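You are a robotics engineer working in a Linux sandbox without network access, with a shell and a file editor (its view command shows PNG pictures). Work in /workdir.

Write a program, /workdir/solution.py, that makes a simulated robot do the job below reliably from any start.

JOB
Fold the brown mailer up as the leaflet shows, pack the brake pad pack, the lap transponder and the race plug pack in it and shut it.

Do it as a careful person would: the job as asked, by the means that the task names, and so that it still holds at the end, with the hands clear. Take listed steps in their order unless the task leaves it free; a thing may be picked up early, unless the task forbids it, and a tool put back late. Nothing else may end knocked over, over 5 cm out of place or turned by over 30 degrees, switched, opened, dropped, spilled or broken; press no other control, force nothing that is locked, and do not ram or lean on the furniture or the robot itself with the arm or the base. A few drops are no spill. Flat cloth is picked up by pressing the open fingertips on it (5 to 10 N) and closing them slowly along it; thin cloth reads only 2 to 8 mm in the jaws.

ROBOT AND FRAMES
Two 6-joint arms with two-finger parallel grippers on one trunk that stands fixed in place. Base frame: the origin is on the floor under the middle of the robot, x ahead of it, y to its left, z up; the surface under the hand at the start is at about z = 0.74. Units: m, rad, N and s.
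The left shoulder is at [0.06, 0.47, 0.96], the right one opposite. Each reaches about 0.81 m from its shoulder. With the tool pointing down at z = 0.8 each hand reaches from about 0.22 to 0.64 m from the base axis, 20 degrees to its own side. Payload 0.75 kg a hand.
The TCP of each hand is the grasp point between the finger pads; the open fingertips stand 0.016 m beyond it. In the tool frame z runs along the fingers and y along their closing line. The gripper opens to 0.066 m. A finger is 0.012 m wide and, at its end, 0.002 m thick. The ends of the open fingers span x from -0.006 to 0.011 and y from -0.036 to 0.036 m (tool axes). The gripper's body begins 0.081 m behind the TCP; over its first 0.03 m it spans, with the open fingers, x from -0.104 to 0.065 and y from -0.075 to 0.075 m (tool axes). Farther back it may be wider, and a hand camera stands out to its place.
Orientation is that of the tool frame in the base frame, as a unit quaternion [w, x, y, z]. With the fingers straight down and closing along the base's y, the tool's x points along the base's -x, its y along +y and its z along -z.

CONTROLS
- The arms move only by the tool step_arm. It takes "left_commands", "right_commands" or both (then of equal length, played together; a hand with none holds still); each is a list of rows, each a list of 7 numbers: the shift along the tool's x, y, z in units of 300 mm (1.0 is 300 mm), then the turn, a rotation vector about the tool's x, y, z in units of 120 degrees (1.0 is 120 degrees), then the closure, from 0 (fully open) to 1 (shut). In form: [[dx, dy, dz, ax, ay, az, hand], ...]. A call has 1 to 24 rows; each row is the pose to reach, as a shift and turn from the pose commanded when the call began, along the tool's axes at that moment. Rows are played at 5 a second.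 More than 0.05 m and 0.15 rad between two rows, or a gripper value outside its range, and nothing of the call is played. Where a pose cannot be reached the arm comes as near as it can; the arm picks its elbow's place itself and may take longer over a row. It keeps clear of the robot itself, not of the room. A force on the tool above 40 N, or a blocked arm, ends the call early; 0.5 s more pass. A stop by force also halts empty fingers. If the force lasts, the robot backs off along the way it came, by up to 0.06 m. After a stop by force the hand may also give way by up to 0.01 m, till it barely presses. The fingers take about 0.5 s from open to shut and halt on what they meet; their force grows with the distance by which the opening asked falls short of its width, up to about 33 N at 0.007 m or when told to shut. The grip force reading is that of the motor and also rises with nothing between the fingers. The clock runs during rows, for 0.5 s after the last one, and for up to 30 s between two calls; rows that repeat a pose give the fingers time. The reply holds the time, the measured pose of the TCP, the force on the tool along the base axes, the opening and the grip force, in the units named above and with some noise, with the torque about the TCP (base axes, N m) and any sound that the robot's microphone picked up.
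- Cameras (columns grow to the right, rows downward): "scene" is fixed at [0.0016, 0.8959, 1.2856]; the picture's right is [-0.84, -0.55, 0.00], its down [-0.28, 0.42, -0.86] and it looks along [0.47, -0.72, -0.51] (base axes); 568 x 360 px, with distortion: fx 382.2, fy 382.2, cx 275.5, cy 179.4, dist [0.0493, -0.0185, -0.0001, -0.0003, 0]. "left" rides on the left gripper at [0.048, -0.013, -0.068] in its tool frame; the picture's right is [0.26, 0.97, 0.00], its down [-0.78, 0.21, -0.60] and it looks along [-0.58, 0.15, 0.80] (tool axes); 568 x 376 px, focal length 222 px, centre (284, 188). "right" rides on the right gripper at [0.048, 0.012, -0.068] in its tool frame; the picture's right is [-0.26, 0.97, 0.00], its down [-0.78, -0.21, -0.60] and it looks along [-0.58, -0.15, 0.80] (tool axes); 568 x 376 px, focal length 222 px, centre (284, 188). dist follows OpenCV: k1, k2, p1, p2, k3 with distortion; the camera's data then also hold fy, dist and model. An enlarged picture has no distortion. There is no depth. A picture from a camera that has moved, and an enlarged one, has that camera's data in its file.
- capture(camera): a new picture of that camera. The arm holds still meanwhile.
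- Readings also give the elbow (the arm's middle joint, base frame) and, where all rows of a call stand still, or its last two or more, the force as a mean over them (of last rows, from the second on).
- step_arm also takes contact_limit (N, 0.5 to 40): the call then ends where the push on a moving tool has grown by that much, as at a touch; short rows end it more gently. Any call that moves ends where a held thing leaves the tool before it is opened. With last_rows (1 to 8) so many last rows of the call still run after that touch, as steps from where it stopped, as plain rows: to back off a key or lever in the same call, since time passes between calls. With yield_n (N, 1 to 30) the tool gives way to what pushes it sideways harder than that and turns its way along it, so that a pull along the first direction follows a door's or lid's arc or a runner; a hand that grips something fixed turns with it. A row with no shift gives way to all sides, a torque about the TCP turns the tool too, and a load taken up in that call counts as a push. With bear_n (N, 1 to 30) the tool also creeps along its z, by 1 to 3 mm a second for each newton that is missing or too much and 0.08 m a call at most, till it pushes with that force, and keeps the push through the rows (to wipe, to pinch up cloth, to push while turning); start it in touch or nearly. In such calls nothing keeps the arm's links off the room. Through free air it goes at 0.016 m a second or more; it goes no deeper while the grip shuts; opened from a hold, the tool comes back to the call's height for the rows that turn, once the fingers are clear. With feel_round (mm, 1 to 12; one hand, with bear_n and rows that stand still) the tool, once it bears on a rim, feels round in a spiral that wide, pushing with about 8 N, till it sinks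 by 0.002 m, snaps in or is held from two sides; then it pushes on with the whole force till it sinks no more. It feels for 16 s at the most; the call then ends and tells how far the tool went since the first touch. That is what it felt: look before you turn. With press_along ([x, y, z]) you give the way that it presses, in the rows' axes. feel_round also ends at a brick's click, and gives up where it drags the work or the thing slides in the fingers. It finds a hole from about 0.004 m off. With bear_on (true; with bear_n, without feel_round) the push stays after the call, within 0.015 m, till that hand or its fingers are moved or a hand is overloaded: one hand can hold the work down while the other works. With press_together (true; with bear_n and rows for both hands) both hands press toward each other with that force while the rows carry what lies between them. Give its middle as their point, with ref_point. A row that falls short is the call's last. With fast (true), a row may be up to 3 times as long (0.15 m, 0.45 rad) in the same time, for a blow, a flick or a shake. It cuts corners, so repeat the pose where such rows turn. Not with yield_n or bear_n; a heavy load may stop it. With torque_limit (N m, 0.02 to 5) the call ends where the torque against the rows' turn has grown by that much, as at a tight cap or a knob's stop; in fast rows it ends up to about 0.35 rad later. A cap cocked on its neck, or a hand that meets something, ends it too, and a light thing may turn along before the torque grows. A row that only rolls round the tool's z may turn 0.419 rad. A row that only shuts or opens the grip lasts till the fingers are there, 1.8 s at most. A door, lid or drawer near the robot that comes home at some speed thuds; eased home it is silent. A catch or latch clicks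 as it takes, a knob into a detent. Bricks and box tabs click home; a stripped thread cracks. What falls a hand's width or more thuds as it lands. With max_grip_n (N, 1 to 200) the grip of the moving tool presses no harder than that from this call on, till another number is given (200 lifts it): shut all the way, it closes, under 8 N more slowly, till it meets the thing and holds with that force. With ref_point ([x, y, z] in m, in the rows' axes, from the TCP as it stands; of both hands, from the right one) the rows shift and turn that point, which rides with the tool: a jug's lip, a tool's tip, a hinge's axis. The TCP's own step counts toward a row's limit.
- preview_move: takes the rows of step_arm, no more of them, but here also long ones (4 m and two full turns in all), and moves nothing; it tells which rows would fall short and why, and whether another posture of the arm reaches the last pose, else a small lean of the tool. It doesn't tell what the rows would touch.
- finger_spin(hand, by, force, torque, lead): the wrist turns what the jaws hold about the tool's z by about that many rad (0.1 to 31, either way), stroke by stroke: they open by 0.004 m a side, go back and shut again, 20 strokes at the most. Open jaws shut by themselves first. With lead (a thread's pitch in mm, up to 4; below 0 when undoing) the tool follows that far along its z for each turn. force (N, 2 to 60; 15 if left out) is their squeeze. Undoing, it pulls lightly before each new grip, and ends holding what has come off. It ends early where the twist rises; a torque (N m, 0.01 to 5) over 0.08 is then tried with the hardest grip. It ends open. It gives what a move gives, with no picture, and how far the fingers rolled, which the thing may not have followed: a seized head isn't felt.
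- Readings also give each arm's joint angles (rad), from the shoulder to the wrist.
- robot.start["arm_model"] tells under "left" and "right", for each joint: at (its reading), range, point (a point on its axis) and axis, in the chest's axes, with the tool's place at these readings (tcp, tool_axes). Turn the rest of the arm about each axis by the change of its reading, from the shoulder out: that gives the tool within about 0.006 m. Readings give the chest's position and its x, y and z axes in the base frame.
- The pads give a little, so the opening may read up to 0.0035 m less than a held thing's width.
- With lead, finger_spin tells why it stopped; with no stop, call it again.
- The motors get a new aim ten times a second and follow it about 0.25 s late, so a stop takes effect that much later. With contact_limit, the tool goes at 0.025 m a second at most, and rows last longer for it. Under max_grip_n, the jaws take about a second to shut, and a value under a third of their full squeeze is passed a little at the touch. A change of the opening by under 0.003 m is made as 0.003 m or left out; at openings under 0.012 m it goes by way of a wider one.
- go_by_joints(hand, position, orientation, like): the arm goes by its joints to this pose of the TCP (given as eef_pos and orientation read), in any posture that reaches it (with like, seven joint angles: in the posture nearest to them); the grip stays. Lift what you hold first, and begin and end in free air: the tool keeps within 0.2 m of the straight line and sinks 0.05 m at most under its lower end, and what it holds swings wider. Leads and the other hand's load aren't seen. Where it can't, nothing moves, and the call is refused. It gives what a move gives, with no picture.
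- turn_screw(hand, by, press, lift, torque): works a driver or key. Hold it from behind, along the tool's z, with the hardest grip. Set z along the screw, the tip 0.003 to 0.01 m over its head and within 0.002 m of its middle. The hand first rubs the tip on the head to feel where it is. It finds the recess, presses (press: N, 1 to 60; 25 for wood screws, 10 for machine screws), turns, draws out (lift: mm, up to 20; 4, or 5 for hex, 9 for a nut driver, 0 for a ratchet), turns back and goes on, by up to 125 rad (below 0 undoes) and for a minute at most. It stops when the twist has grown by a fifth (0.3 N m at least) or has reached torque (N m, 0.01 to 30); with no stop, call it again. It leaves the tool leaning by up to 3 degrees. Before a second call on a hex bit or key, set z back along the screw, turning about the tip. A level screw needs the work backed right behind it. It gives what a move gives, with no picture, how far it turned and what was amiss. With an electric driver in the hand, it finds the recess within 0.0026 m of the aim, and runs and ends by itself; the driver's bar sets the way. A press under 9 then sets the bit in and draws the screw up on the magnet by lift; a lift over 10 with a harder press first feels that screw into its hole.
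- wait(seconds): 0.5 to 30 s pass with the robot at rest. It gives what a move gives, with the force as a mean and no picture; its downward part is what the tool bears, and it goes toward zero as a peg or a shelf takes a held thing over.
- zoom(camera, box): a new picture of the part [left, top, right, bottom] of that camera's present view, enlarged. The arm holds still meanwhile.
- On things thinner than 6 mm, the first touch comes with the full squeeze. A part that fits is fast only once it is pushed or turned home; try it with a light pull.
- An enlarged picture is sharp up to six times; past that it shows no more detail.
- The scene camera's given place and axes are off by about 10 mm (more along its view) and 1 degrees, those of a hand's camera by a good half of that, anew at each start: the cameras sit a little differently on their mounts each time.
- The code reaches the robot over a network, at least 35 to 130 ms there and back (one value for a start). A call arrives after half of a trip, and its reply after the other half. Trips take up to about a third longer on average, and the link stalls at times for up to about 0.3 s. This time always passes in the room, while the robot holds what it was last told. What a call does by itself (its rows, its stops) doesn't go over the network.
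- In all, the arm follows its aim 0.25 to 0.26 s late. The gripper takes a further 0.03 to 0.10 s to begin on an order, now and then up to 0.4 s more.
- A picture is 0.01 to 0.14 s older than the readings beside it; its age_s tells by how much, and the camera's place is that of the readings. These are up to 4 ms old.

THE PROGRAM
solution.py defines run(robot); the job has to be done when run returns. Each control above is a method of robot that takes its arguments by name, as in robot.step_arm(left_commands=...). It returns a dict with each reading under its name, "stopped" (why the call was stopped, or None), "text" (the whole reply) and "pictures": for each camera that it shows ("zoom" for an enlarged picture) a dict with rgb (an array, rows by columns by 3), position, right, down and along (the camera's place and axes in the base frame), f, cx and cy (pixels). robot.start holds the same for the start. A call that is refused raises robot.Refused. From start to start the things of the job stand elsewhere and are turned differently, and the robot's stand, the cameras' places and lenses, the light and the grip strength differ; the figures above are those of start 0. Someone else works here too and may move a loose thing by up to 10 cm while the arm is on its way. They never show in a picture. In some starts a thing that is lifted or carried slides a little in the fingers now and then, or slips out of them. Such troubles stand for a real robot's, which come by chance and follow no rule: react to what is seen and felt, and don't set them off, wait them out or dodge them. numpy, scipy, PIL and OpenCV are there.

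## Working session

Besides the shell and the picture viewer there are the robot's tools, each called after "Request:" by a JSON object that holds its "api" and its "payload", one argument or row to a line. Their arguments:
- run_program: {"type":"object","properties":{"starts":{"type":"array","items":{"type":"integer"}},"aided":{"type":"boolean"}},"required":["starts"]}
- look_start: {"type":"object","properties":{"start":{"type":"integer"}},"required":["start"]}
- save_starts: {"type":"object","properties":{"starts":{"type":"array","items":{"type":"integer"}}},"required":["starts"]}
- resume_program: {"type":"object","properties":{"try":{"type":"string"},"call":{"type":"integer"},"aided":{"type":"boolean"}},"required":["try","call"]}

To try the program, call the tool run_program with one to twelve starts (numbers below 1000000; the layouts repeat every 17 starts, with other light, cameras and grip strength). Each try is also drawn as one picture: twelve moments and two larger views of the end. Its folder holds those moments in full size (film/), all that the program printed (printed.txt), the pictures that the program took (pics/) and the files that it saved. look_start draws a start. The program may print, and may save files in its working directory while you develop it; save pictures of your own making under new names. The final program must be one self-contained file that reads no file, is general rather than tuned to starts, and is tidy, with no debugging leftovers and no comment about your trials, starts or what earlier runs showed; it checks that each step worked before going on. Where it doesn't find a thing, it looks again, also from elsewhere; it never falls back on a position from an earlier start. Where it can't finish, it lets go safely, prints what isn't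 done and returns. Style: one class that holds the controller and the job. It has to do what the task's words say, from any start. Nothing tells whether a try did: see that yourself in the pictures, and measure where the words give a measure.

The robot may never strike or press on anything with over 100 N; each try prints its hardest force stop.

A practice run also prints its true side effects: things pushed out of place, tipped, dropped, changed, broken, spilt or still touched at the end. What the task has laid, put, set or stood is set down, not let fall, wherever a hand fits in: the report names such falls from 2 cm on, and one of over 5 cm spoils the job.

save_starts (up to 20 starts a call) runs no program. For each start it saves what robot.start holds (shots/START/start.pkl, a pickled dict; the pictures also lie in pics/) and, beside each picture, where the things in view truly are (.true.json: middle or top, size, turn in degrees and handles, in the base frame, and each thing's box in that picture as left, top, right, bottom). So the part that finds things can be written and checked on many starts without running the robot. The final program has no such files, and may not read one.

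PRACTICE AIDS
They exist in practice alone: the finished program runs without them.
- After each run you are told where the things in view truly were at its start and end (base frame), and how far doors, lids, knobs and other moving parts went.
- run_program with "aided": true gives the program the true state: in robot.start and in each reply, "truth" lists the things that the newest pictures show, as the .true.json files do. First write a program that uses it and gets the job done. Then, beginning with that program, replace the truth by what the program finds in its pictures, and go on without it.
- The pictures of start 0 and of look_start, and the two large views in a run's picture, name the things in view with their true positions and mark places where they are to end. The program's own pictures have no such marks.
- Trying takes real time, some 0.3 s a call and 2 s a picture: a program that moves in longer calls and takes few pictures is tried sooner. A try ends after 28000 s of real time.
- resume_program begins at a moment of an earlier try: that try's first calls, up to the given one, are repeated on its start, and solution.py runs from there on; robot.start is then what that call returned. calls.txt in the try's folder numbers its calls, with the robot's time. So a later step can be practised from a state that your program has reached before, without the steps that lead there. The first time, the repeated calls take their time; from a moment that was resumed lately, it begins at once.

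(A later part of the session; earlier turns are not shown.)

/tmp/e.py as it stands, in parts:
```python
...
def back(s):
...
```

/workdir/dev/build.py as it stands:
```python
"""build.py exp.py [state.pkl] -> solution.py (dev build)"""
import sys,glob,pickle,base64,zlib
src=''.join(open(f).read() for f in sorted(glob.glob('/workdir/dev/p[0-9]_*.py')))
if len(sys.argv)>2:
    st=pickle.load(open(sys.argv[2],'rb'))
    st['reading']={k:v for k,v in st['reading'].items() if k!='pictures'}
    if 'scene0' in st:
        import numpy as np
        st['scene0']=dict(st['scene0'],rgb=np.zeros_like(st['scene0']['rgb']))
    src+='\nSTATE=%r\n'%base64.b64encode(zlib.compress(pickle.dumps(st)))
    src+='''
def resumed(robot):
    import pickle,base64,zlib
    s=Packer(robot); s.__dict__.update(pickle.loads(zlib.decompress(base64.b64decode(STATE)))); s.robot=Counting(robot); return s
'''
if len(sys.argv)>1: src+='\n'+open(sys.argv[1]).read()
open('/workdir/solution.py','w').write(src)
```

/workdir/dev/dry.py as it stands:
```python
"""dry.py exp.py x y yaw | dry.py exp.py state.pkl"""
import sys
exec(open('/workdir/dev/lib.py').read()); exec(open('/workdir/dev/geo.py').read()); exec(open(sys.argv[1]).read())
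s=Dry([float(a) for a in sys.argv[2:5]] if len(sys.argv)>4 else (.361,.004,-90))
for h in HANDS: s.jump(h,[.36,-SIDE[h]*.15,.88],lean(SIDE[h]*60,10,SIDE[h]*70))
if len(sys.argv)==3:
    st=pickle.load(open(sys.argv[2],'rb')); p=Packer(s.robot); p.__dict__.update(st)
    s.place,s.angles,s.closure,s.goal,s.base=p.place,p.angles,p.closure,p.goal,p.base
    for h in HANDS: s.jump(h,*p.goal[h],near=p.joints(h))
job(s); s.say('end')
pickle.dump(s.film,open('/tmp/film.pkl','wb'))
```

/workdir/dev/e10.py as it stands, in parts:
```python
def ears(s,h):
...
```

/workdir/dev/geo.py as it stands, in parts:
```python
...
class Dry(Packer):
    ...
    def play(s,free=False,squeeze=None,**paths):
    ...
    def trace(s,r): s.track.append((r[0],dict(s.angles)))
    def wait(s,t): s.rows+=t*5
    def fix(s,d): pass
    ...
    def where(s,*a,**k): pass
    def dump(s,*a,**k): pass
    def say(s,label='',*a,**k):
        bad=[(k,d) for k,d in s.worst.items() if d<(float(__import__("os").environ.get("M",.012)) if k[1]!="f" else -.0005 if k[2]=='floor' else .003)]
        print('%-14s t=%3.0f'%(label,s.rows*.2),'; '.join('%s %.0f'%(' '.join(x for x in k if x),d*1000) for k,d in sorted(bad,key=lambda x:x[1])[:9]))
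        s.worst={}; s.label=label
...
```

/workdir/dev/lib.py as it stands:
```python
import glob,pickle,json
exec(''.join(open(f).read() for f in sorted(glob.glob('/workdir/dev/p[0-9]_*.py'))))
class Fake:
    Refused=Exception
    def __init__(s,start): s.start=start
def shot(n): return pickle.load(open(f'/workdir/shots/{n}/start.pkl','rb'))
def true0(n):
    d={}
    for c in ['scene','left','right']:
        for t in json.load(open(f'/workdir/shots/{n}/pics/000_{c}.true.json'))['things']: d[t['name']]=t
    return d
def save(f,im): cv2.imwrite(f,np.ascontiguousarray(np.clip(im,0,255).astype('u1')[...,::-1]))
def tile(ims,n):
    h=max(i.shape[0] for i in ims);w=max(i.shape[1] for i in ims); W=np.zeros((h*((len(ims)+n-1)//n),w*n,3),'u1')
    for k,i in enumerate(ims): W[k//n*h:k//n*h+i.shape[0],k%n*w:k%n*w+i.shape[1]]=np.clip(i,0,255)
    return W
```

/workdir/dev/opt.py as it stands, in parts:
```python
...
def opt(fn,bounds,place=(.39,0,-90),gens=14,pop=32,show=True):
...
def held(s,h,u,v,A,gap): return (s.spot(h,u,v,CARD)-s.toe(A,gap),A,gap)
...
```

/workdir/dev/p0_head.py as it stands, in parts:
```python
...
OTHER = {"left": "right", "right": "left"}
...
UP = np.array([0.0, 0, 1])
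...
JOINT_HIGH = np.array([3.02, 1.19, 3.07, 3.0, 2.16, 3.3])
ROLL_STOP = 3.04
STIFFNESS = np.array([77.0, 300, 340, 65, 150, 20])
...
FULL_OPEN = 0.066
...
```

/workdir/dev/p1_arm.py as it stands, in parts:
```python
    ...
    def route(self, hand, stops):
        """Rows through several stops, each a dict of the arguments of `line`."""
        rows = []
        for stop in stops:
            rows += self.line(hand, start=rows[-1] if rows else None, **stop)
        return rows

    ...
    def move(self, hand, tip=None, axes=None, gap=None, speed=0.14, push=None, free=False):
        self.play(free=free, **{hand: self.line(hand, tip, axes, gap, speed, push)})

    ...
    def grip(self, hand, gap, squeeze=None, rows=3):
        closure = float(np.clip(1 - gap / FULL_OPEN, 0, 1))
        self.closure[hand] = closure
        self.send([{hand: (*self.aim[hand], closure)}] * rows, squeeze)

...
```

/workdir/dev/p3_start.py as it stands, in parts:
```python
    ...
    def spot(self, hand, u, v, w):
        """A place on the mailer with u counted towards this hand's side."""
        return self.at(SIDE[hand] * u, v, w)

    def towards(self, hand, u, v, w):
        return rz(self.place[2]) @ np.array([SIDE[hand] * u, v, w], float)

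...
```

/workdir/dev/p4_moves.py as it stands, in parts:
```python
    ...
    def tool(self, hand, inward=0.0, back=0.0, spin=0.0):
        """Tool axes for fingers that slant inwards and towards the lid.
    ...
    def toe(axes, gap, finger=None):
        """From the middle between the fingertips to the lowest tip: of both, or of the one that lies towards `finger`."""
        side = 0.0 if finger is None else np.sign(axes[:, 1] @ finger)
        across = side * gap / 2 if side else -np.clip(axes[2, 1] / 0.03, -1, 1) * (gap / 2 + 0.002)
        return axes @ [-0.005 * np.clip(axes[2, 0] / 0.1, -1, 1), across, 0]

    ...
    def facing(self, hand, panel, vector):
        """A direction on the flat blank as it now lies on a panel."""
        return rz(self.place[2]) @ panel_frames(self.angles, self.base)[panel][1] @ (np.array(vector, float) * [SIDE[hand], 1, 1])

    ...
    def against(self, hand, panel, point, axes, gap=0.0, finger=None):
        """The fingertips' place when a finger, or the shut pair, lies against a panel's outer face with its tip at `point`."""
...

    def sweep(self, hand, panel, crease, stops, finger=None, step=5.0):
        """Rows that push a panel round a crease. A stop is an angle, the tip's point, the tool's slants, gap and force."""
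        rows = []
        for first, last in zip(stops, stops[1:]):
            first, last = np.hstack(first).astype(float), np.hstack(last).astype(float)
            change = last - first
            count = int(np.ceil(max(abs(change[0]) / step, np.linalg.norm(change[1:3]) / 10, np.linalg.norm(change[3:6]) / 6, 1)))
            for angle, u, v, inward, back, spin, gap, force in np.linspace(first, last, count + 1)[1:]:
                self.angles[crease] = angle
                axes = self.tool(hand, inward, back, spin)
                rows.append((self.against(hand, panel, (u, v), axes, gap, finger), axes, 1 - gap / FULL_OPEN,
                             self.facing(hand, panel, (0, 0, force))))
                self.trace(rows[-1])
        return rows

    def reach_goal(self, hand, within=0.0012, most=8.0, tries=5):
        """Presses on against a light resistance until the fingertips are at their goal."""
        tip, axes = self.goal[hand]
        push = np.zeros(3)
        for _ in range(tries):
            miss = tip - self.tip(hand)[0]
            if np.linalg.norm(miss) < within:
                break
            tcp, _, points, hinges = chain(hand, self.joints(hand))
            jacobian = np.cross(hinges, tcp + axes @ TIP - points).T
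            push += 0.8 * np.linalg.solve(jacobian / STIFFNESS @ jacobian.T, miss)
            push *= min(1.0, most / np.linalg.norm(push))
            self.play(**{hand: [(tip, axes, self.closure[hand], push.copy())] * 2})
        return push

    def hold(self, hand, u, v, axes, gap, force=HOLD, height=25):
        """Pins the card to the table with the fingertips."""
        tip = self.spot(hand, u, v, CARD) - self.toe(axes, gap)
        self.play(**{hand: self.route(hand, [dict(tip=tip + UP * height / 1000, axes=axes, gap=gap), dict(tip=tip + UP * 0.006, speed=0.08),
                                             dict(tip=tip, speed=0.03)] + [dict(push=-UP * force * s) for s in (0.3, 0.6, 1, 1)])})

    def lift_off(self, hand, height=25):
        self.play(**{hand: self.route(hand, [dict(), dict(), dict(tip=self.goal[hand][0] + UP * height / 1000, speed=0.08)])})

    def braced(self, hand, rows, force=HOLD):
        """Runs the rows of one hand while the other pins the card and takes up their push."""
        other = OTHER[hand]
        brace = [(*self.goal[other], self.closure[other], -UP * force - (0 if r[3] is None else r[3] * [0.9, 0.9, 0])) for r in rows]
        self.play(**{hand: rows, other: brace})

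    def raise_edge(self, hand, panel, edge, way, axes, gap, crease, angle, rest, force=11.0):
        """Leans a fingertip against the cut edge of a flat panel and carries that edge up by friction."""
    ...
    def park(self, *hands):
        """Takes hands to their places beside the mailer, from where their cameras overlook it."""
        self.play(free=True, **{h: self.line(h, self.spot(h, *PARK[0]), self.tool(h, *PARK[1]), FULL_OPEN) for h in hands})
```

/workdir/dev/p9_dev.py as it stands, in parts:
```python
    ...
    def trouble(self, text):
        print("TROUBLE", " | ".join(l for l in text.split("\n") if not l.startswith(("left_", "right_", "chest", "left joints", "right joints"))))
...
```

Request:
{"api": "resume_program", "payload": {
  "try": "033_start5",
  "call": 65,
  "aided": true
}}

```text
start 5: the program ran to its end; ended at 276 s after 99 calls; force stops 0; side effects: none; picture: runs/035_start5/film.png
truly, at the start (base frame, m): brown mailer middle [0.361, 0.004, 0.741], turned -90.0 degrees; brake pad pack middle [0.498, 0.306, 0.748], turned 74.0 degrees; brown mailer inside top [0.365, 0.004, 0.743], turned -90.0 degrees; lap transponder middle [0.56, -0.348, 0.749], turned 84.0 degrees; race plug pack middle [0.412, -0.36, 0.751], turned 53.0 degrees; brown mailer left outer wall middle [0.362, 0.122, 0.741], turned to -0.0 degrees (shut 90.0, open 0.0); brown mailer left front ear middle [0.28, 0.113, 0.741], turned to -0.0 degrees (shut 90.0, open 0.0); brown mailer front wall middle [0.278, 0.005, 0.741], turned to 0.0 degrees (shut 90.0, open 0.0); brown mailer left wall top middle [0.363, 0.155, 0.741], turned to 0.0 degrees (shut 90.0, open 0.0); brown mailer left back ear middle [0.444, 0.112, 0.741],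 turned to 0.0 degrees (shut 90.0, open 0.0); brown mailer back wall middle [0.445, 0.003, 0.741], turned to -0.0 degrees (shut 90.0, open 0.0); brown mailer left inner wall middle [0.363, 0.187, 0.741], turned to 0.0 degrees (shut 90.0, open 0.0); brown mailer right outer wall middle [0.361, -0.114, 0.741], turned to -0.0 degrees (shut 90.0, open 0.0); brown mailer right front ear middle [0.279, -0.104, 0.741], turned to -0.0 degrees (shut 90.0, open 0.0); brown mailer left lid wing middle [0.528, 0.101, 0.741], turned to 0.0 degrees (shut 90.0, open 0.0); brown mailer lid middle [0.527, 0.003, 0.741], turned to -0.0 degrees (shut 90.0, open 0.0)
truly, at the end (base frame, m): brown mailer middle [0.37, 0.001, 0.741], turned -91.0 degrees; brake pad pack middle [0.498, 0.306, 0.748], turned 74.0 degrees; brown mailer inside top [0.374, 0.0, 0.743], turned -91.0 degrees; race plug pack middle [0.412, -0.36, 0.751], turned 53.0 degrees; brown mailer left lid wing middle [0.443, 0.098, 0.852], turned to 0.0 degrees (shut 90.0, open 0.0); brown mailer right lid wing middle [0.44, -0.099, 0.852], turned to 0.0 degrees (shut 90.0, open 0.0); brown mailer left front ear middle [0.333, 0.082, 0.774], turned to 100.2 degrees (shut 90.0, open 0.0); brown mailer left inner wall middle [0.373, 0.184, 0.742], turned to 0.4 degrees (shut 90.0, open 0.0); brown mailer right front ear middle [0.33, -0.081, 0.775], turned to 96.3 degrees (shut 90.0, open 0.0); brown mailer left wall top middle [0.372, 0.151, 0.742], turned to -0.4 degrees (shut 90.0, open 0.0); brown mailer right inner wall middle [0.366, -0.183, 0.741], turned to 0.3 degrees (shut 90.0, open 0.0); brown mailer right wall top middle [0.367, -0.15, 0.742], turned to -0.3 degrees (shut 90.0, open 0.0); brown mailer left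 outer wall middle [0.372, 0.119, 0.742], turned to 0.0 degrees (shut 90.0, open 0.0); brown mailer left back ear middle [0.408, 0.084, 0.774], turned to 91.3 degrees (shut 90.0, open 0.0); brown mailer right outer wall middle [0.367, -0.117, 0.742], turned to 0.0 degrees (shut 90.0, open 0.0); brown mailer right back ear middle [0.405, -0.085, 0.774], turned to 90.5 degrees (shut 90.0, open 0.0)
truly, parts that move: brown mailer left outer wall turns from 90 (shut) to 0 (open) degrees: -0 at the start, -0 to 2.8 on the way, 0 at the end; brown mailer left front ear turns from 90 (shut) to 0 (open) degrees: -0 at the start, -27.9 to 169.4 on the way, 100.2 at the end; brown mailer front wall turns from 90 (shut) to 0 (open) degrees: 0 at the start, 0 to 146.7 on the way, 76 at the end; brown mailer left wall top turns from 90 (shut) to 0 (open) degrees: 0 at the start, -0.4 to 0.2 on the way, -0.4 at the end; brown mailer left back ear turns from 90 (shut) to 0 (open) degrees: 0 at the start, -31.9 to 154.9 on the way, 91.3 at the end; brown mailer back wall turns from 90 (shut) to 0 (open) degrees: -0 at the start, -0 to 149.4 on the way, 78 at the end; brown mailer left inner wall turns from 90 (shut) to 0 (open) degrees: 0 at the start, 0 to 0.5 on the way, 0.4 at the end; brown mailer right outer wall turns from 90 (shut) to 0 (open) degrees: -0 at the start, -0 to 2.9 on the way, 0 at the end
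=88.4 LBE=-14.2 lid=6.3 RBE=-14.2 RFE=-12.8 | M [-0. -2.  2.] 0.3 t0 | r [191.4  26.7   5. ]/[ 0.7  2.6 -0.5]
[parked t=152] LFE=-12.8 RFE=-12.8 | M [0. 1. 2.] -0.7 t0 | 
DUMP back t 151.9 calls 33
[held t=156] BW=88.3 FW=81.7 LBE=-14.2 LFE=-12.8 lid=6.3 RFE=-12.8 | M [1. 1. 2.] -0.7 t0 | l [-155.4    0.5    5.1]/[ 2.4  0.5 -0.4]
[right front ear 90 t=164] FW=83.7 LBE=-14.2 LFE=-12.8 RBE=-14.2 RFE=81.3 | M [0. 1. 2.] -0.7 t0 | l [-156.3    0.6    4.9]/[ 2.4  0.6 -0.6] r [ 91.6 -20.2  20.2]/[ 1.   0.2 -0.1]
[right front ear over t=174] BW=88.3 FW=77.1 LBE=-14.2 LFE=-12.8 RBE=-14.2 RFE=163.3 | M [0. 1. 2.] -0.7 t0 | l [-156.5    0.5    5. ]/[ 2.3  0.5 -0.5] r [ 51.9 -37.4  15.4]/[-2.8 -1.8 -0.7]
[right front ear t=181] BW=88.3 FW=77.1 LBE=-14.2 LFE=-12.8 RFE=96.3 | M [0. 1. 2.] -0.7 t0 | l [-156.3    0.6    4.9]/[ 2.5  0.6 -0.6]
[right back ear 90 t=192] LBE=-14.2 LFE=-12.8 RBE=85.9 RFE=96.3 | M [0. 1. 2.] -0.7 t0 | l [-156.1    0.7    4.9]/[ 2.6  0.7 -0.6] r [87.6 18.1 17.7]/[-0.5 -0.5  0.3]
[right back ear over t=202] BW=78.2 LBE=-14.2 LFE=-12.8 RBE=153.9 RFE=96.3 | M [0. 1. 2.] -0.7 t0 | l [-156.1    0.8    4.9]/[ 2.6  0.8 -0.6] r [54.1 39.6 15.9]/[0.4 3.9 2. ]
[right back ear t=210] BW=78.2 FW=77.1 LBE=-14.2 LFE=-12.8 RFE=96.3 | M [0. 1. 2.] -0.7 t0 | l [-156.1    0.9    4.9]/[ 2.7  0.9 -0.6]
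[held t=218] BW=78.2 FW=77.1 LFE=-12.8 RBE=90.6 RFE=96.3 | M [-1.  1.  2.] -0.7 t0 | r [157.2   1.3   5.6]/[-0.6  1.3  0.1]
[left front ear 90 t=226] FW=83.2 LBE=-14.2 LFE=90.2 RBE=90.6 RFE=96.3 ROW=0.7 | M [0. 1. 3.] -0.7 t1 | l [-89.9 -21.1  23.2]/[0.6 1.  0.2] r [158.2   1.4   5.4]/[-0.6  1.4 -0. ]
[left front ear over t=236] BW=78.2 FW=76.0 LBE=-14.2 LFE=169.4 RBE=90.6 RFE=96.3 | M [0. 1. 2.] -0.7 t0 | l [-52.8 -39.8  17.9]/[ 1.8 -2.6  0.4] r [158.1   1.4   5.4]/[-0.7  1.4 -0. ]
[left front ear t=243] BW=78.2 FW=76.0 LFE=100.2 RBE=90.6 RFE=96.3 | M [0. 1. 2.] -0.7 t0 | r [158.1   1.4   5.5]/[-0.7  1.4  0. ]
[left back ear 90 t=254] LBE=88.2 LFE=100.2 RBE=90.6 RFE=96.3 | M [0. 1. 2.] -0.7 t0 | l [-89.2  19.6  21.3]/[-1.2 -2.3 -2.1] r [158.1   1.3   5.5]/[-0.6  1.3  0. ]
[left back ear over t=263] BW=78.0 LBE=154.9 LFE=100.2 RBE=90.6 RFE=96.3 | M [0. 2. 2.] -0.7 t0 | l [-53.8  40.9  17.4]/[-0.3  2.3  0.6] r [158.1   1.4   5.5]/[-0.6  1.4  0.1]
[left back ear t=272] BW=78.0 FW=76.0 LFE=100.2 RBE=90.6 RFE=96.3 | M [0. 2. 2.] -0.7 t0 | r [157.9   1.5   5.4]/[-0.8  1.5 -0. ]
[ears t=275] LBE=91.3 LFE=100.2 RFE=96.3 | M [0. 1. 1.] -0.7 t0 | 
DUMP ears t 275.4 calls 99
```

```bash
cd /workdir && sed -i 's/ROLL_STOP = 3.04/ROLL_STOP = 3.02/' dev/p0_head.py
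cat > /tmp/o2.py <<'E'
exec(open('/workdir/dev/opt.py').read())
def base(s):
    s.angles.update(front=86,back=85,lid=6)
    for w in ('left ','right '): s.angles[w+'front ear']=s.angles[w+'back ear']=90
    for n in ('outer','top','inner'): s.angles['left '+n]=90
def side(s,P):
    fr=[]; base(s); K=(0,60,120,175); T=np.array([[getattr(P,c+str(k)) for k in range(4)] for c in 'ibs'])
    for o,t,i,u in ((0,9,9,203),(15,17,15,198),(45,18,16,192),(90,20,16,190),(90,42,18,190),(90,65,20,190)):
        s.angles.update({'right outer':o,'right top':t,'right inner':i}); A=s.tool(R,*[np.interp(o+t+i,K,x) for x in T])
        fr.append((dict(s.angles),{L:held(s,L,P.hu,P.hv,s.tool(L,P.hi,P.hb,P.hs),0),R:(s.against(R,'right inner',(u,P.v),A),A,0)},{('l','floor'),('r','right inner')}))
    return fr,(np.diff(T)**2).sum()/600+((P.hv-P.v)/3)**2+(P.v/6)**2+((P.i0-48)/3)**2+((P.i1-48)/4)**2+(P.s0/20)**2
def pinch(s,P):
    fr=[]; base(s); f=s.towards(R,-1,0,0); A=s.tool(R,P.i,P.b,P.s)
    for t,i,g in ((65,20,.066),(90,25,.06),(90,45,.04),(90,70,.024),(90,90,.0094)):
        s.angles.update({'right outer':90,'right top':t,'right inner':i})
        fr.append((dict(s.angles),{R:(s.against(R,'right inner',(192,P.v),A,g,f),A,g)},{('r','right outer'),('r','right inner'),('r','right top'),('r','right front ear'),('r','right back ear')}))
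    return fr,(P.v/3)**2+(P.i+6)**2+((P.s+90)/3)**2+(P.b/6)**2
pl=(.37,0,-90)
T=((48,0,0),(48,0,0),(35,8,-30),(25,12,-60))
opt(side,{**{c+str(k):(T[k][j],T[k][j]-d,T[k][j]+d) for k in range(4) for j,(c,d) in enumerate((('i',12),('b',12),('s',30)))},'v':(-3,-12,5),'hu':(45,20,58),'hv':(-8,-25,5),'hi':(15,0,35),'hb':(15,0,25),'hs':(-70,-110,0)},pl,gens=14)
opt(pinch,dict(i=(-6,-8,-4),b=(12,0,25),s=(-90,-100,-80),v=(-4,-12,0)),pl,gens=5)
E
python3 /tmp/o2.py
```

```text
side cost 54 extra 5 i0=47 b0=-2 s0=5 i1=48 b1=-1 s1=2 i2=30 b2=10 s2=-26 i3=37 b3=13 s3=-31 v=-8 hu=27 hv=-10 hi=17 hb=19 hs=-86
    short: l f left top -4; l f left inner -4; l rail left outer -3; hands Lrail Rf- -2; r q4  -2; l rail front -2; r cam TABLE -2
pinch cost 6 extra 6 i=-6 b=12 s=-90 v=-4
    short: r cam lid 0; r cam right wing 0; r f right outer 1; r f right top 1
```

```bash
cd /workdir && cat > dev/e11.py <<'E'
def nudge(s,h):
    a=s.angles['front']; T=(25,5,0)
    st=[(a-16,(55,-97),T,0,0),(92,(55,-97),T,0,1)]
    rows=s.sweep(h,'front','front',st)
    s.play(**{h:s.route(h,[dict(tip=rows[0][0]+s.towards(h,.03,0,.05),axes=rows[0][1],gap=0),dict(tip=rows[0][0],speed=.08)])})
    s.braced(h,rows+rows[-1:]+rows[::-2]); s.angles['front']=87
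    s.move(h,s.goal[h][0]+s.towards(h,.08,0,.07))
    T=(55,0,0); w=h+' wing'; a=s.angles['back']
    rows=s.sweep(h,w,'back',[(a-9,(112,176),T,0,0),(87.5-.55*s.angles['lid'],(112,176),T,0,.3)],step=2)
    s.play(**{h:s.route(h,[dict(tip=s.spot(h,170,0,130),axes=rows[0][1]),dict(tip=rows[0][0]+s.towards(h,.045,0,.01)),dict(tip=rows[0][0],speed=.08)])})
    s.braced(h,rows+rows[-1:]+rows[::-2])
    s.move(h,s.goal[h][0]+s.towards(h,.06,0,.01)); s.park(h)
def side(s,h,first):
    o=OTHER[h]; w=h+' '; H=s.tool(o,10,18,-86); V=-8
    s.move(o,s.spot(o,60,-35,110),H,0); s.move(o,s.spot(o,42,-24,60)); s.hold(o,33,V,H,0)
    if first: nudge(s,h)
    s.fix(s.say('held',cams=(h,'scene')))
    A=s.tool(h,15,0,90)
    s.raise_edge(h,w+'inner',(210.5,V),(-1,0),A,.066,w+'top',58,20)
    s.move(h,s.goal[h][0]+UP*.04)
    s.angles[w+'top']=s.angles[w+'inner']=9
    s.fix(s.say('bent',cams=(h,)))
    s.dump('bent')
def job(s):
    s.angles.update(front=76,back=78)
    side(s,'right',True)
def run(robot):
    s=resumed(robot); job(s)
E
python3 dev/dry.py dev/e11.py runs/035_start5/ears.pkl;  python3 dev/build.py dev/e11.py runs/035_start5/ears.pkl
```

```text
held           t= 23 r f right wing -2; r f front -1; r f right front ear 2; l f front 3; l f left front ear 3; r rail PLATFORM 5; hands Lwrist Rhouse 11
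raised         t= 36 r f right inner -1
bent           t= 40 r f right inner -0
end            t= 40 
```

Request:
{"api": "resume_program", "payload": {
  "try": "035_start5",
  "call": 164,
  "aided": true
}}

```text
start 5: the program ran to its end; ended at 320 s after 23 calls; force stops 0; side effects: post box is still touched; picture: runs/036_start5/film.png
truly, at the start (base frame, m): brown mailer middle [0.361, 0.004, 0.741], turned -90.0 degrees; brake pad pack middle [0.498, 0.306, 0.748], turned 74.0 degrees; brown mailer inside top [0.365, 0.004, 0.743], turned -90.0 degrees; lap transponder middle [0.56, -0.348, 0.749], turned 84.0 degrees; race plug pack middle [0.412, -0.36, 0.751], turned 53.0 degrees; brown mailer left outer wall middle [0.362, 0.122, 0.741], turned to -0.0 degrees (shut 90.0, open 0.0); brown mailer left front ear middle [0.28, 0.113, 0.741], turned to -0.0 degrees (shut 90.0, open 0.0); brown mailer front wall middle [0.278, 0.005, 0.741], turned to 0.0 degrees (shut 90.0, open 0.0); brown mailer left wall top middle [0.363, 0.155, 0.741], turned to 0.0 degrees (shut 90.0, open 0.0); brown mailer left back ear middle [0.444, 0.112, 0.741], turned to 0.0 degrees (shut 90.0, open 0.0); brown mailer back wall middle [0.445, 0.003, 0.741], turned to -0.0 degrees (shut 90.0, open 0.0); brown mailer left inner wall middle [0.363, 0.187, 0.741], turned to 0.0 degrees (shut 90.0, open 0.0); brown mailer right outer wall middle [0.361, -0.114, 0.741], turned to -0.0 degrees (shut 90.0, open 0.0); brown mailer right front ear middle [0.279, -0.104, 0.741], turned to -0.0 degrees (shut 90.0, open 0.0); brown mailer left lid wing middle [0.528, 0.101, 0.741], turned to 0.0 degrees (shut 90.0, open 0.0); brown mailer lid middle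 [0.527, 0.003, 0.741], turned to -0.0 degrees (shut 90.0, open 0.0)
truly, at the end (base frame, m): brown mailer middle [0.37, -0.001, 0.741], turned -91.0 degrees; brake pad pack middle [0.498, 0.306, 0.748], turned 74.0 degrees; brown mailer inside top [0.374, -0.001, 0.743], turned -91.0 degrees; lap transponder middle [0.56, -0.348, 0.749], turned 84.0 degrees; race plug pack middle [0.412, -0.36, 0.751], turned 53.0 degrees; brown mailer left front ear middle [0.339, 0.081, 0.772], turned to 100.2 degrees (shut 90.0, open 0.0); brown mailer front wall middle [0.314, 0.0, 0.771], turned to 85.0 degrees (shut 90.0, open 0.0); brown mailer left back ear middle [0.405, 0.083, 0.771], turned to 91.2 degrees (shut 90.0, open 0.0); brown mailer back wall middle [0.427, -0.002, 0.771], turned to 85.3 degrees (shut 90.0, open 0.0); brown mailer right inner wall middle [0.367, -0.184, 0.744], turned to 5.8 degrees (shut 90.0, open 0.0); brown mailer left outer wall middle [0.373, 0.117, 0.742], turned to 0.1 degrees (shut 90.0, open 0.0); brown mailer right wall top middle [0.367, -0.152, 0.742], turned to -0.6 degrees (shut 90.0, open 0.0); brown mailer right outer wall middle [0.368, -0.119, 0.742], turned to 0.1 degrees (shut 90.0, open 0.0); brown mailer right lid wing middle [0.426, -0.1, 0.853], turned to 0.1 degrees (shut 90.0, open 0.0); brown mailer right front ear middle [0.336, -0.082, 0.772], turned to 96.3 degrees (shut 90.0, open 0.0); brown mailer left wall top middle [0.373, 0.15, 0.742], turned to -0.4 degrees (shut 90.0, open 0.0)
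truly, parts that move: brown mailer left outer wall turns from 90 (shut) to 0 (open) degrees: -0 at the start, -0 to 0.1 on the way, 0.1 at the end; brown mailer left front ear turns from 90 (shut) to 0 (open) degrees: -0 at the start, -12.8 to 169.4 on the way, 100.2 at the end; brown mailer front wall turns from 90 (shut) to 0 (open) degrees: 0 at the start, 0 to 86.1 on the way, 85 at the end; brown mailer left wall top turns from 90 (shut) to 0 (open) degrees: 0 at the start, -0.4 to 0.2 on the way, -0.4 at the end; brown mailer left back ear turns from 90 (shut) to 0 (open) degrees: 0 at the start, -31.9 to 154.9 on the way, 91.2 at the end; brown mailer back wall turns from 90 (shut) to 0 (open) degrees: -0 at the start, -0 to 149.4 on the way, 85.3 at the end; brown mailer left inner wall turns from 90 (shut) to 0 (open) degrees: 0 at the start, 0 to 0.5 on the way, 0.4 at the end; brown mailer right outer wall turns from 90 (shut) to 0 (open) degrees: -0 at the start, -0 to 2.5 on the way, 0.1 at the end
[held t=300] BW=85.3 FW=85.3 LBE=91.3 LFE=100.2 lid=6.1 RBE=90.5 RFE=96.3 | M [1. 1. 1.] -0.7 t0 | l [-29.9  -2.4   3.1]/[ 1.5  0.8 -1.5]
[raised t=315] BW=85.3 FW=85.0 LBE=91.2 LFE=100.2 RBE=90.5 RFE=96.3 RIW=5.8 | M [1. 1. 1.] -0.7 t0 | l [-30.3  -2.3   3.2]/[ 2.1  0.9 -1.4] r [142.6 -17.9  57.4]/[-5.7 -8.2 -5.5]
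[bent t=320] BW=85.3 FW=85.0 LBE=91.2 LFE=100.2 RFE=96.3 RIW=5.8 | M [1. 1. 1.] -0.7 t0 | l [-30.4  -2.3   3.2]/[ 2.   0.9 -1.5] r [184.3 -10.   73.4]/[-0.6 -0.3 -1.3]
DUMP bent t 319.8 calls 23
```

```bash
cd /workdir && python3 - <<'E'
s=open('dev/p4_moves.py').read()
a=s.index('    def sweep('); b=s.index('    def reach_goal(')
s=s[:a]+'''    def sweep(self, hand, panel, creases, stops, finger=None, step=5.0):
        """Rows that push a panel round creases. A stop is their angles, the tip's point, the tool's slants, gap and force."""
        creases = [creases] if isinstance(creases, str) else creases
        rows, stops = [], [np.hstack(stop).astype(float) for stop in stops]
        for first, last in zip(stops[:1] + stops, stops):
            change = np.split(last - first, [-7, -5, -2])
            count = int(np.ceil(max(abs(change[0]).sum() / step, np.linalg.norm(change[1]) / 10, np.linalg.norm(change[2]) / 6,
                                    abs(change[3][0]) / 0.008, 1)))
            for *angles, u, v, inward, back, spin, gap, force in np.linspace(first, last, count + 1)[1:]:
                self.angles.update(zip(creases, angles))
                axes = self.tool(hand, inward, back, spin)
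                rows.append((self.against(hand, panel, (u, v), axes, gap, finger), axes, 1 - gap / FULL_OPEN,
                             self.facing(hand, panel, (0, 0, force))))
                self.trace(rows[-1])
        return rows

'''+s[b:]
open('dev/p4_moves.py','w').write(s)
s=open('dev/e11.py').read()
s=s[:s.index('def job')]
s+='''def roll(s,h):
    o=OTHER[h]; w=h+' '; V=-6; C=[w+n for n in ('outer','top','inner')]; I=w+'inner'; out=s.towards(h,1,0,0)
    T=(45,0,90); A=s.tool(h,*T); toe=s.toe(A,.066,out)
    s.play(**{h:s.route(h,[dict(tip=s.spot(h,222,V,25)-toe,axes=A,gap=.066),dict(tip=s.spot(h,220,V,6)-toe,speed=.06),dict(tip=s.spot(h,219,V,1.4)-toe,speed=.025),dict(push=-2*UP),dict(tip=s.spot(h,203,V,1.4)-toe,speed=.03,push=-2*UP)])})
    s.say('under',cams=(h,))
    st=[((1,1,7),(201,V),T,.066,1),((10,6,15),(197,V),T,.066,1.4),((48,6,18),(194,V),T,.066,1.4)]
    s.braced(h,s.sweep(h,I,C,st,out)); s.wait(2); s.say('48',cams=(h,'scene'))
    s.braced(h,s.sweep(h,I,C,[st[-1],((12,0,5),(196,V),T,.066,0)],out,8))
    s.angles.update(zip(C,(20,2,8)))
    s.move(h,s.goal[h][0]+out*.04)
    s.fix(s.say('rest',cams=(h,'scene')))
    a=[s.angles[n] for n in C]
    st=[((a[0]-8,*a[1:]),(197,V),(47,0,0),0,0),((45,6,18),(192,V),(48,0,0),0,1.4),((90,8,20),(190,V),(34,6,-22),0,1.6),((90,62,23),(190,V),(30,13,-45),0,3.5)]
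    rows=s.sweep(h,I,C,st[:3])
    s.play(**{h:s.route(h,[dict(tip=rows[0][0]+out*.035+UP*.012,axes=rows[0][1],gap=0),dict(tip=rows[0][0],speed=.06)])})
    s.braced(h,rows); s.say('up',cams=(h,'scene'))
    s.braced(h,s.sweep(h,I,C,st[2:])); s.wait(2); s.say('over',cams=(h,'scene'))
    s.lift_off(o,20); s.move(o,s.spot(o,50,-35,95)); s.park(o)
    s.say('free',cams=(o,'scene'))
    s.dump('over')
    P=(-6,12,-90); st=[st[-1],((90,65,23),(192,V),P,0,3.5),((90,65,23),(192,V),P,.066,3.5),((90,88,25),(192,V),P,.062,3.5),((90,90,45),(192,V),P,.038,3.5),((90,90,70),(194,V),P,.024,2)]
    s.play(**{h:s.sweep(h,I,C,st[:2])})
    s.play(**{h:s.sweep(h,I,C,st[1:3],-out)}); s.say('opened',cams=(o,'scene'))
    for k in (2,3,4):
        s.play(**{h:[(*r[:3],r[3]*UP) for r in s.sweep(h,I,C,st[k:k+2],-out)]}); s.say('down',cams=(o,'scene'))
    s.move(h,s.spot(h,85,V,18),gap=.008); s.where('near',h)
    s.grip(h,0,rows=4); s.where('pinch',h); print(s.reading['text'].split('time:')[0],s.reading['text'][-200:]); s.say('pinched',cams=(o,'scene'))
    s.angles.update(zip(C,(90,90,90)))
    s.grip(h,.035); s.say('let go',cams=(o,'scene'))
    s.move(h,s.goal[h][0]-s.goal[h][1][:,2]*.07); s.park(h); s.fix(s.say('side',cams=(h,o))); s.dump('side')
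def job(s):
    roll(s,'right')
def run(robot):
    s=resumed(robot); job(s)
'''
open('dev/e11.py','w').write(s)
E
python3 dev/dry.py dev/e11.py runs/036_start5/bent.pkl;  python3 dev/build.py dev/e11.py runs/036_start5/bent.pkl
```

```text
under          t=  3 r f right inner -2
48             t=  8 r f right inner -1
rest           t= 11 r f right inner -0
up             t= 20 r f right inner -0
over           t= 26 r f right inner -0; hands Lrail Rf- 5; r rail tuck 5; l rail right inner 10
free           t= 32 hands Lrail Rhouse -7; r f right inner 1; hands Lrail Rf- 4; r rail tuck 10
opened         t= 37 r f right inner -0; r rail tuck 10
down           t= 39 r f right inner -0
down           t= 40 r f right inner 0; r f right outer 1; r f right top 1
down           t= 42 r f right outer -0; r f right top -0; r f right inner -0
 _joint angles: [0.885, 0.166, 0.0, 1.379, 0.0, 1.609, 0.88]
right_elbow: [0.1289, -0.386, 1.2461]
chest position: [-0.0, 0.0001, 0.9598]
chest axes: [[1.0, 0.0, 0.0], [0.0, 1.0, 0.0], [0.0, 0.0, 1.0]]
pinched        t= 44 r f right inner -5; r f right front ear -2; r f right outer -1; r f right top -1
let go         t= 45 
side           t= 50 
end            t= 50 
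```

```bash
cd /workdir && python3 - <<'E'
s=open('dev/e11.py').read()
s=s.replace("((90,8,20),(190,V),(34,6,-22),0,1.6),((90,62,23),(190,V),(30,13,-45),0,3.5)","((90,8,20),(190,V),(38,8,-22),0,1.6),((90,62,23),(187,V),(38,11,-31),0,3.5)")
s=s.replace("s.lift_off(o,20); s.move(o,s.spot(o,50,-35,95)); s.park(o)","s.lift_off(o,10); s.move(o,s.spot(o,50,-12,62),s.tool(o,32,12,-70)); s.move(o,s.spot(o,120,-30,100)); s.park(o)")
s=s.replace("print(s.reading['text'].split('time:')[0],s.reading['text'][-200:])","s.trouble(s.reading['text'])")
open('dev/e11.py','w').write(s)
E
python3 dev/dry.py dev/e11.py runs/036_start5/bent.pkl | sed -n 4,8p;  python3 dev/build.py dev/e11.py runs/036_start5/bent.pkl
```

```text
up             t= 20 r f right inner -0
over           t= 26 r f right inner -0; l rail right inner 10; r rail tuck 12
free           t= 32 r f right inner 0; l q4 12
opened         t= 38 r f right inner -0; r rail tuck 6
down           t= 40 r f right inner -0
```

Request:
{"api": "resume_program", "payload": {
  "try": "036_start5",
  "call": 187,
  "aided": true
}}

```text
start 5: the program ran to its end; ended at 377 s after 48 calls; force stops 0; side effects: none; picture: runs/037_start5/film.png
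truly, at the start (base frame, m): brown mailer middle [0.361, 0.004, 0.741], turned -90.0 degrees; brake pad pack middle [0.498, 0.306, 0.748], turned 74.0 degrees; brown mailer inside top [0.365, 0.004, 0.743], turned -90.0 degrees; lap transponder middle [0.56, -0.348, 0.749], turned 84.0 degrees; race plug pack middle [0.412, -0.36, 0.751], turned 53.0 degrees; brown mailer left outer wall middle [0.362, 0.122, 0.741], turned to -0.0 degrees (shut 90.0, open 0.0); brown mailer left front ear middle [0.28, 0.113, 0.741], turned to -0.0 degrees (shut 90.0, open 0.0); brown mailer front wall middle [0.278, 0.005, 0.741], turned to 0.0 degrees (shut 90.0, open 0.0); brown mailer left wall top middle [0.363, 0.155, 0.741], turned to 0.0 degrees (shut 90.0, open 0.0); brown mailer left back ear middle [0.444, 0.112, 0.741], turned to 0.0 degrees (shut 90.0, open 0.0); brown mailer back wall middle [0.445, 0.003, 0.741], turned to -0.0 degrees (shut 90.0, open 0.0); brown mailer left inner wall middle [0.363, 0.187, 0.741], turned to 0.0 degrees (shut 90.0, open 0.0); brown mailer right outer wall middle [0.361, -0.114, 0.741], turned to -0.0 degrees (shut 90.0, open 0.0); brown mailer right front ear middle [0.279, -0.104, 0.741], turned to -0.0 degrees (shut 90.0, open 0.0); brown mailer left lid wing middle [0.528, 0.101, 0.741], turned to 0.0 degrees (shut 90.0, open 0.0); brown mailer lid middle [0.527, 0.003, 0.741], turned to -0.0 degrees (shut 90.0, open 0.0)
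truly, at the end (base frame, m): brown mailer middle [0.342, -0.005, 0.741], turned -96.0 degrees; brake pad pack middle [0.498, 0.306, 0.748], turned 74.0 degrees; brown mailer inside top [0.346, -0.006, 0.743], turned -96.0 degrees; race plug pack middle [0.412, -0.36, 0.751], turned 53.0 degrees; brown mailer right lid wing middle [0.398, -0.11, 0.853], turned to 0.1 degrees (shut 90.0, open 0.0); brown mailer right wall top middle [0.329, -0.129, 0.791], turned to 49.6 degrees (shut 90.0, open 0.0); brown mailer right inner wall middle [0.332, -0.101, 0.803], turned to 60.6 degrees (shut 90.0, open 0.0); brown mailer left lid wing middle [0.417, 0.086, 0.853], turned to 0.0 degrees (shut 90.0, open 0.0); brown mailer right outer wall middle [0.331, -0.111, 0.765], turned to 51.6 degrees (shut 90.0, open 0.0); brown mailer right front ear middle [0.301, -0.087, 0.771], turned to 89.2 degrees (shut 90.0, open 0.0); brown mailer left inner wall middle [0.36, 0.177, 0.743], turned to 0.5 degrees (shut 90.0, open 0.0); brown mailer right back ear middle [0.368, -0.094, 0.773], turned to 87.2 degrees (shut 90.0, open 0.0); brown mailer left front ear middle [0.317, 0.079, 0.771], turned to 99.7 degrees (shut 90.0, open 0.0); brown mailer left wall top middle [0.357, 0.145, 0.742], turned to 0.7 degrees (shut 90.0, open 0.0); brown mailer left back ear middle [0.385, 0.076, 0.773], turned to 90.9 degrees (shut 90.0, open 0.0); brown mailer left outer wall middle [0.353, 0.112, 0.742], turned to 0.2 degrees (shut 90.0, open 0.0)
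truly, parts that move: brown mailer left outer wall turns from 90 (shut) to 0 (open) degrees: -0 at the start, -0 to 0.2 on the way, 0.2 at the end; brown mailer left front ear turns from 90 (shut) to 0 (open) degrees: -0 at the start, -0 to 100.2 on the way, 99.7 at the end; brown mailer front wall turns from 90 (shut) to 0 (open) degrees: 0 at the start, 0 to 86.5 on the way, 85.7 at the end; brown mailer left wall top turns from 90 (shut) to 0 (open) degrees: 0 at the start, -0.4 to 0.7 on the way, 0.7 at the end; brown mailer left back ear turns from 90 (shut) to 0 (open) degrees: 0 at the start, 0 to 91.3 on the way, 90.9 at the end; brown mailer back wall turns from 90 (shut) to 0 (open) degrees: -0 at the start, -0 to 85.3 on the way, 84.7 at the end; brown mailer left inner wall turns from 90 (shut) to 0 (open) degrees: 0 at the start, 0 to 0.5 on the way, 0.5 at the end; brown mailer right outer wall turns from 90 (shut) to 0 (open) degrees: -0 at the start, -0 to 90.5 on the way, 51.6 at the end
[under t=323] BW=85.3 FW=85.0 LBE=91.2 LFE=100.2 lid=6.0 RBE=90.5 RFE=96.3 RIW=5.8 | M [0. 1. 1.] -0.7 t0 | l [-31.6  -2.3   2.9]/[ 1.8  1.  -1.7] r [190.6  -0.1  24.5]/[10.9  5.9 -0.2]
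[48 t=329] BW=85.3 FW=85.0 LBE=91.2 LFE=100.2 RBE=90.5 RFE=96.3 RIW=16.3 ROW=46.1 RWT=9.3 | M [0. 1. 1.] -0.7 t0 | l [-31.6  -2.4   3.1]/[ 1.8  0.8 -1.6] r [121.6  -5.7 112. ]/[-0.5  0.3  0.4]
[rest t=333] BW=85.3 FW=85.0 LBE=91.2 LFE=100.2 lid=6.0 RBE=90.5 RFE=96.3 RIW=8.7 ROW=22.1 RWT=2.2 | M [0. 1. 1.] -0.7 t0 | l [-31.5  -2.3   3. ]/[ 1.9  0.9 -1.7] r [211.   -5.   42.7]/[-0.6  1.  -1. ]
[up t=342] BW=85.3 FW=85.0 LBE=91.2 LFE=100.2 lid=6.0 RBE=90.5 RFE=96.3 RIW=16.2 ROW=90.5 RWT=9.4 | M [0. 1. 1.] -0.7 t0 | l [-31.4  -2.2   3. ]/[ 2.   1.  -1.7] r [ 72.4  -6.7 100.2]/[-1.4 -0.7 -0.4]
[over t=348] BW=85.2 FW=85.0 LBE=91.2 LFE=100.2 lid=6.0 RBE=90.6 RFE=96.3 RIW=23.2 ROW=88.0 RWT=64.0 | M [0. 1. 1.] -0.7 t0 | l [-31.3  -2.3   3. ]/[ 2.1  0.9 -1.6] r [50.3 -6.9 69.8]/[ 0.4 -0.9 -0.5]
[free t=355] BW=85.1 FW=84.4 LBE=91.2 LFE=100.2 lid=6.0 RBE=90.6 RFE=96.3 RIW=21.8 ROW=88.1 RWT=66.5 | M [0. 2. 1.] -0.7 t0 | r [50.9 -6.9 68.9]/[ 0.9 -0.9 -1.5]
DUMP over t 355.2 calls 24
[opened t=361] BW=85.1 FW=84.4 LFE=100.1 lid=6.0 RBE=90.6 RFE=96.2 RIW=19.3 ROW=82.1 RWT=78.5 | M [-1.  1.  1.] -0.7 t0 | r [77.8 -8.4 67.4]/[ 0.5 -1.7 -3.4]
[down t=363] BW=85.1 FW=85.4 LFE=100.1 lid=6.0 RBE=90.6 RFE=103.4 RIW=35.5 ROW=86.5 RWT=75.8 | M [-1.  1.  1.] -0.7 t0 | r [73.4 -6.9 54.4]/[-3.2 -0.2  3.1]
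[down t=365] BW=84.7 FW=86.5 LBE=91.0 LFE=100.0 lid=5.8 RBE=90.7 RFE=96.4 RIW=54.0 ROW=90.0 RWT=83.1 | M [2. 2. 1.] -0.7 t0 | r [72.  -5.8 37.2]/[-0.2  0.6  0. ]
[down t=367] BW=85.0 FW=86.4 LBE=91.0 LFE=99.9 lid=5.6 RBE=89.5 RFE=92.0 RIW=65.4 ROW=89.9 RWT=94.8 | M [0. 2. 1.] 0.3 t0 | r [76.9 -6.1 25.7]/[-1.4  0.1  1. ]
   near r [79.8 -5.2 25. ]/[-5.2  0.8  7. ] g9.2 F[-7.  2.  0.]
   pinch r [79.7 -5.2 24.9]/[-5.3  0.8  6.9] g8.5 F[-11.   5.   4.]
TROUBLE time: 370.3
[pinched t=370] BW=84.9 FW=86.4 LBE=90.9 LFE=99.8 lid=5.5 RBE=89.9 RFE=89.9 RIW=111.2 ROW=90.4 RWT=68.8 | M [-4.  3.  1.] 0.3 t0 | r [79.7 -5.2 24.9]/[-5.3  0.8  6.9]
[let go t=372] BW=84.9 FW=86.3 LBE=90.9 LFE=99.8 lid=5.3 RBE=89.1 RFE=89.3 RIW=85.6 ROW=87.7 RWT=68.3 | M [8. 1. 1.] 1.3 t0 | r [82.8 -6.1 22.3]/[-2.2 -0.1  4.3]
[side t=377] LBE=90.9 LFE=99.7 LWT=0.7 RBE=87.2 RFE=89.2 RIW=60.6 ROW=51.6 RWT=49.6 | M [  5. -27.   1.] -5.7 t0 | 
DUMP side t 377.2 calls 48
```

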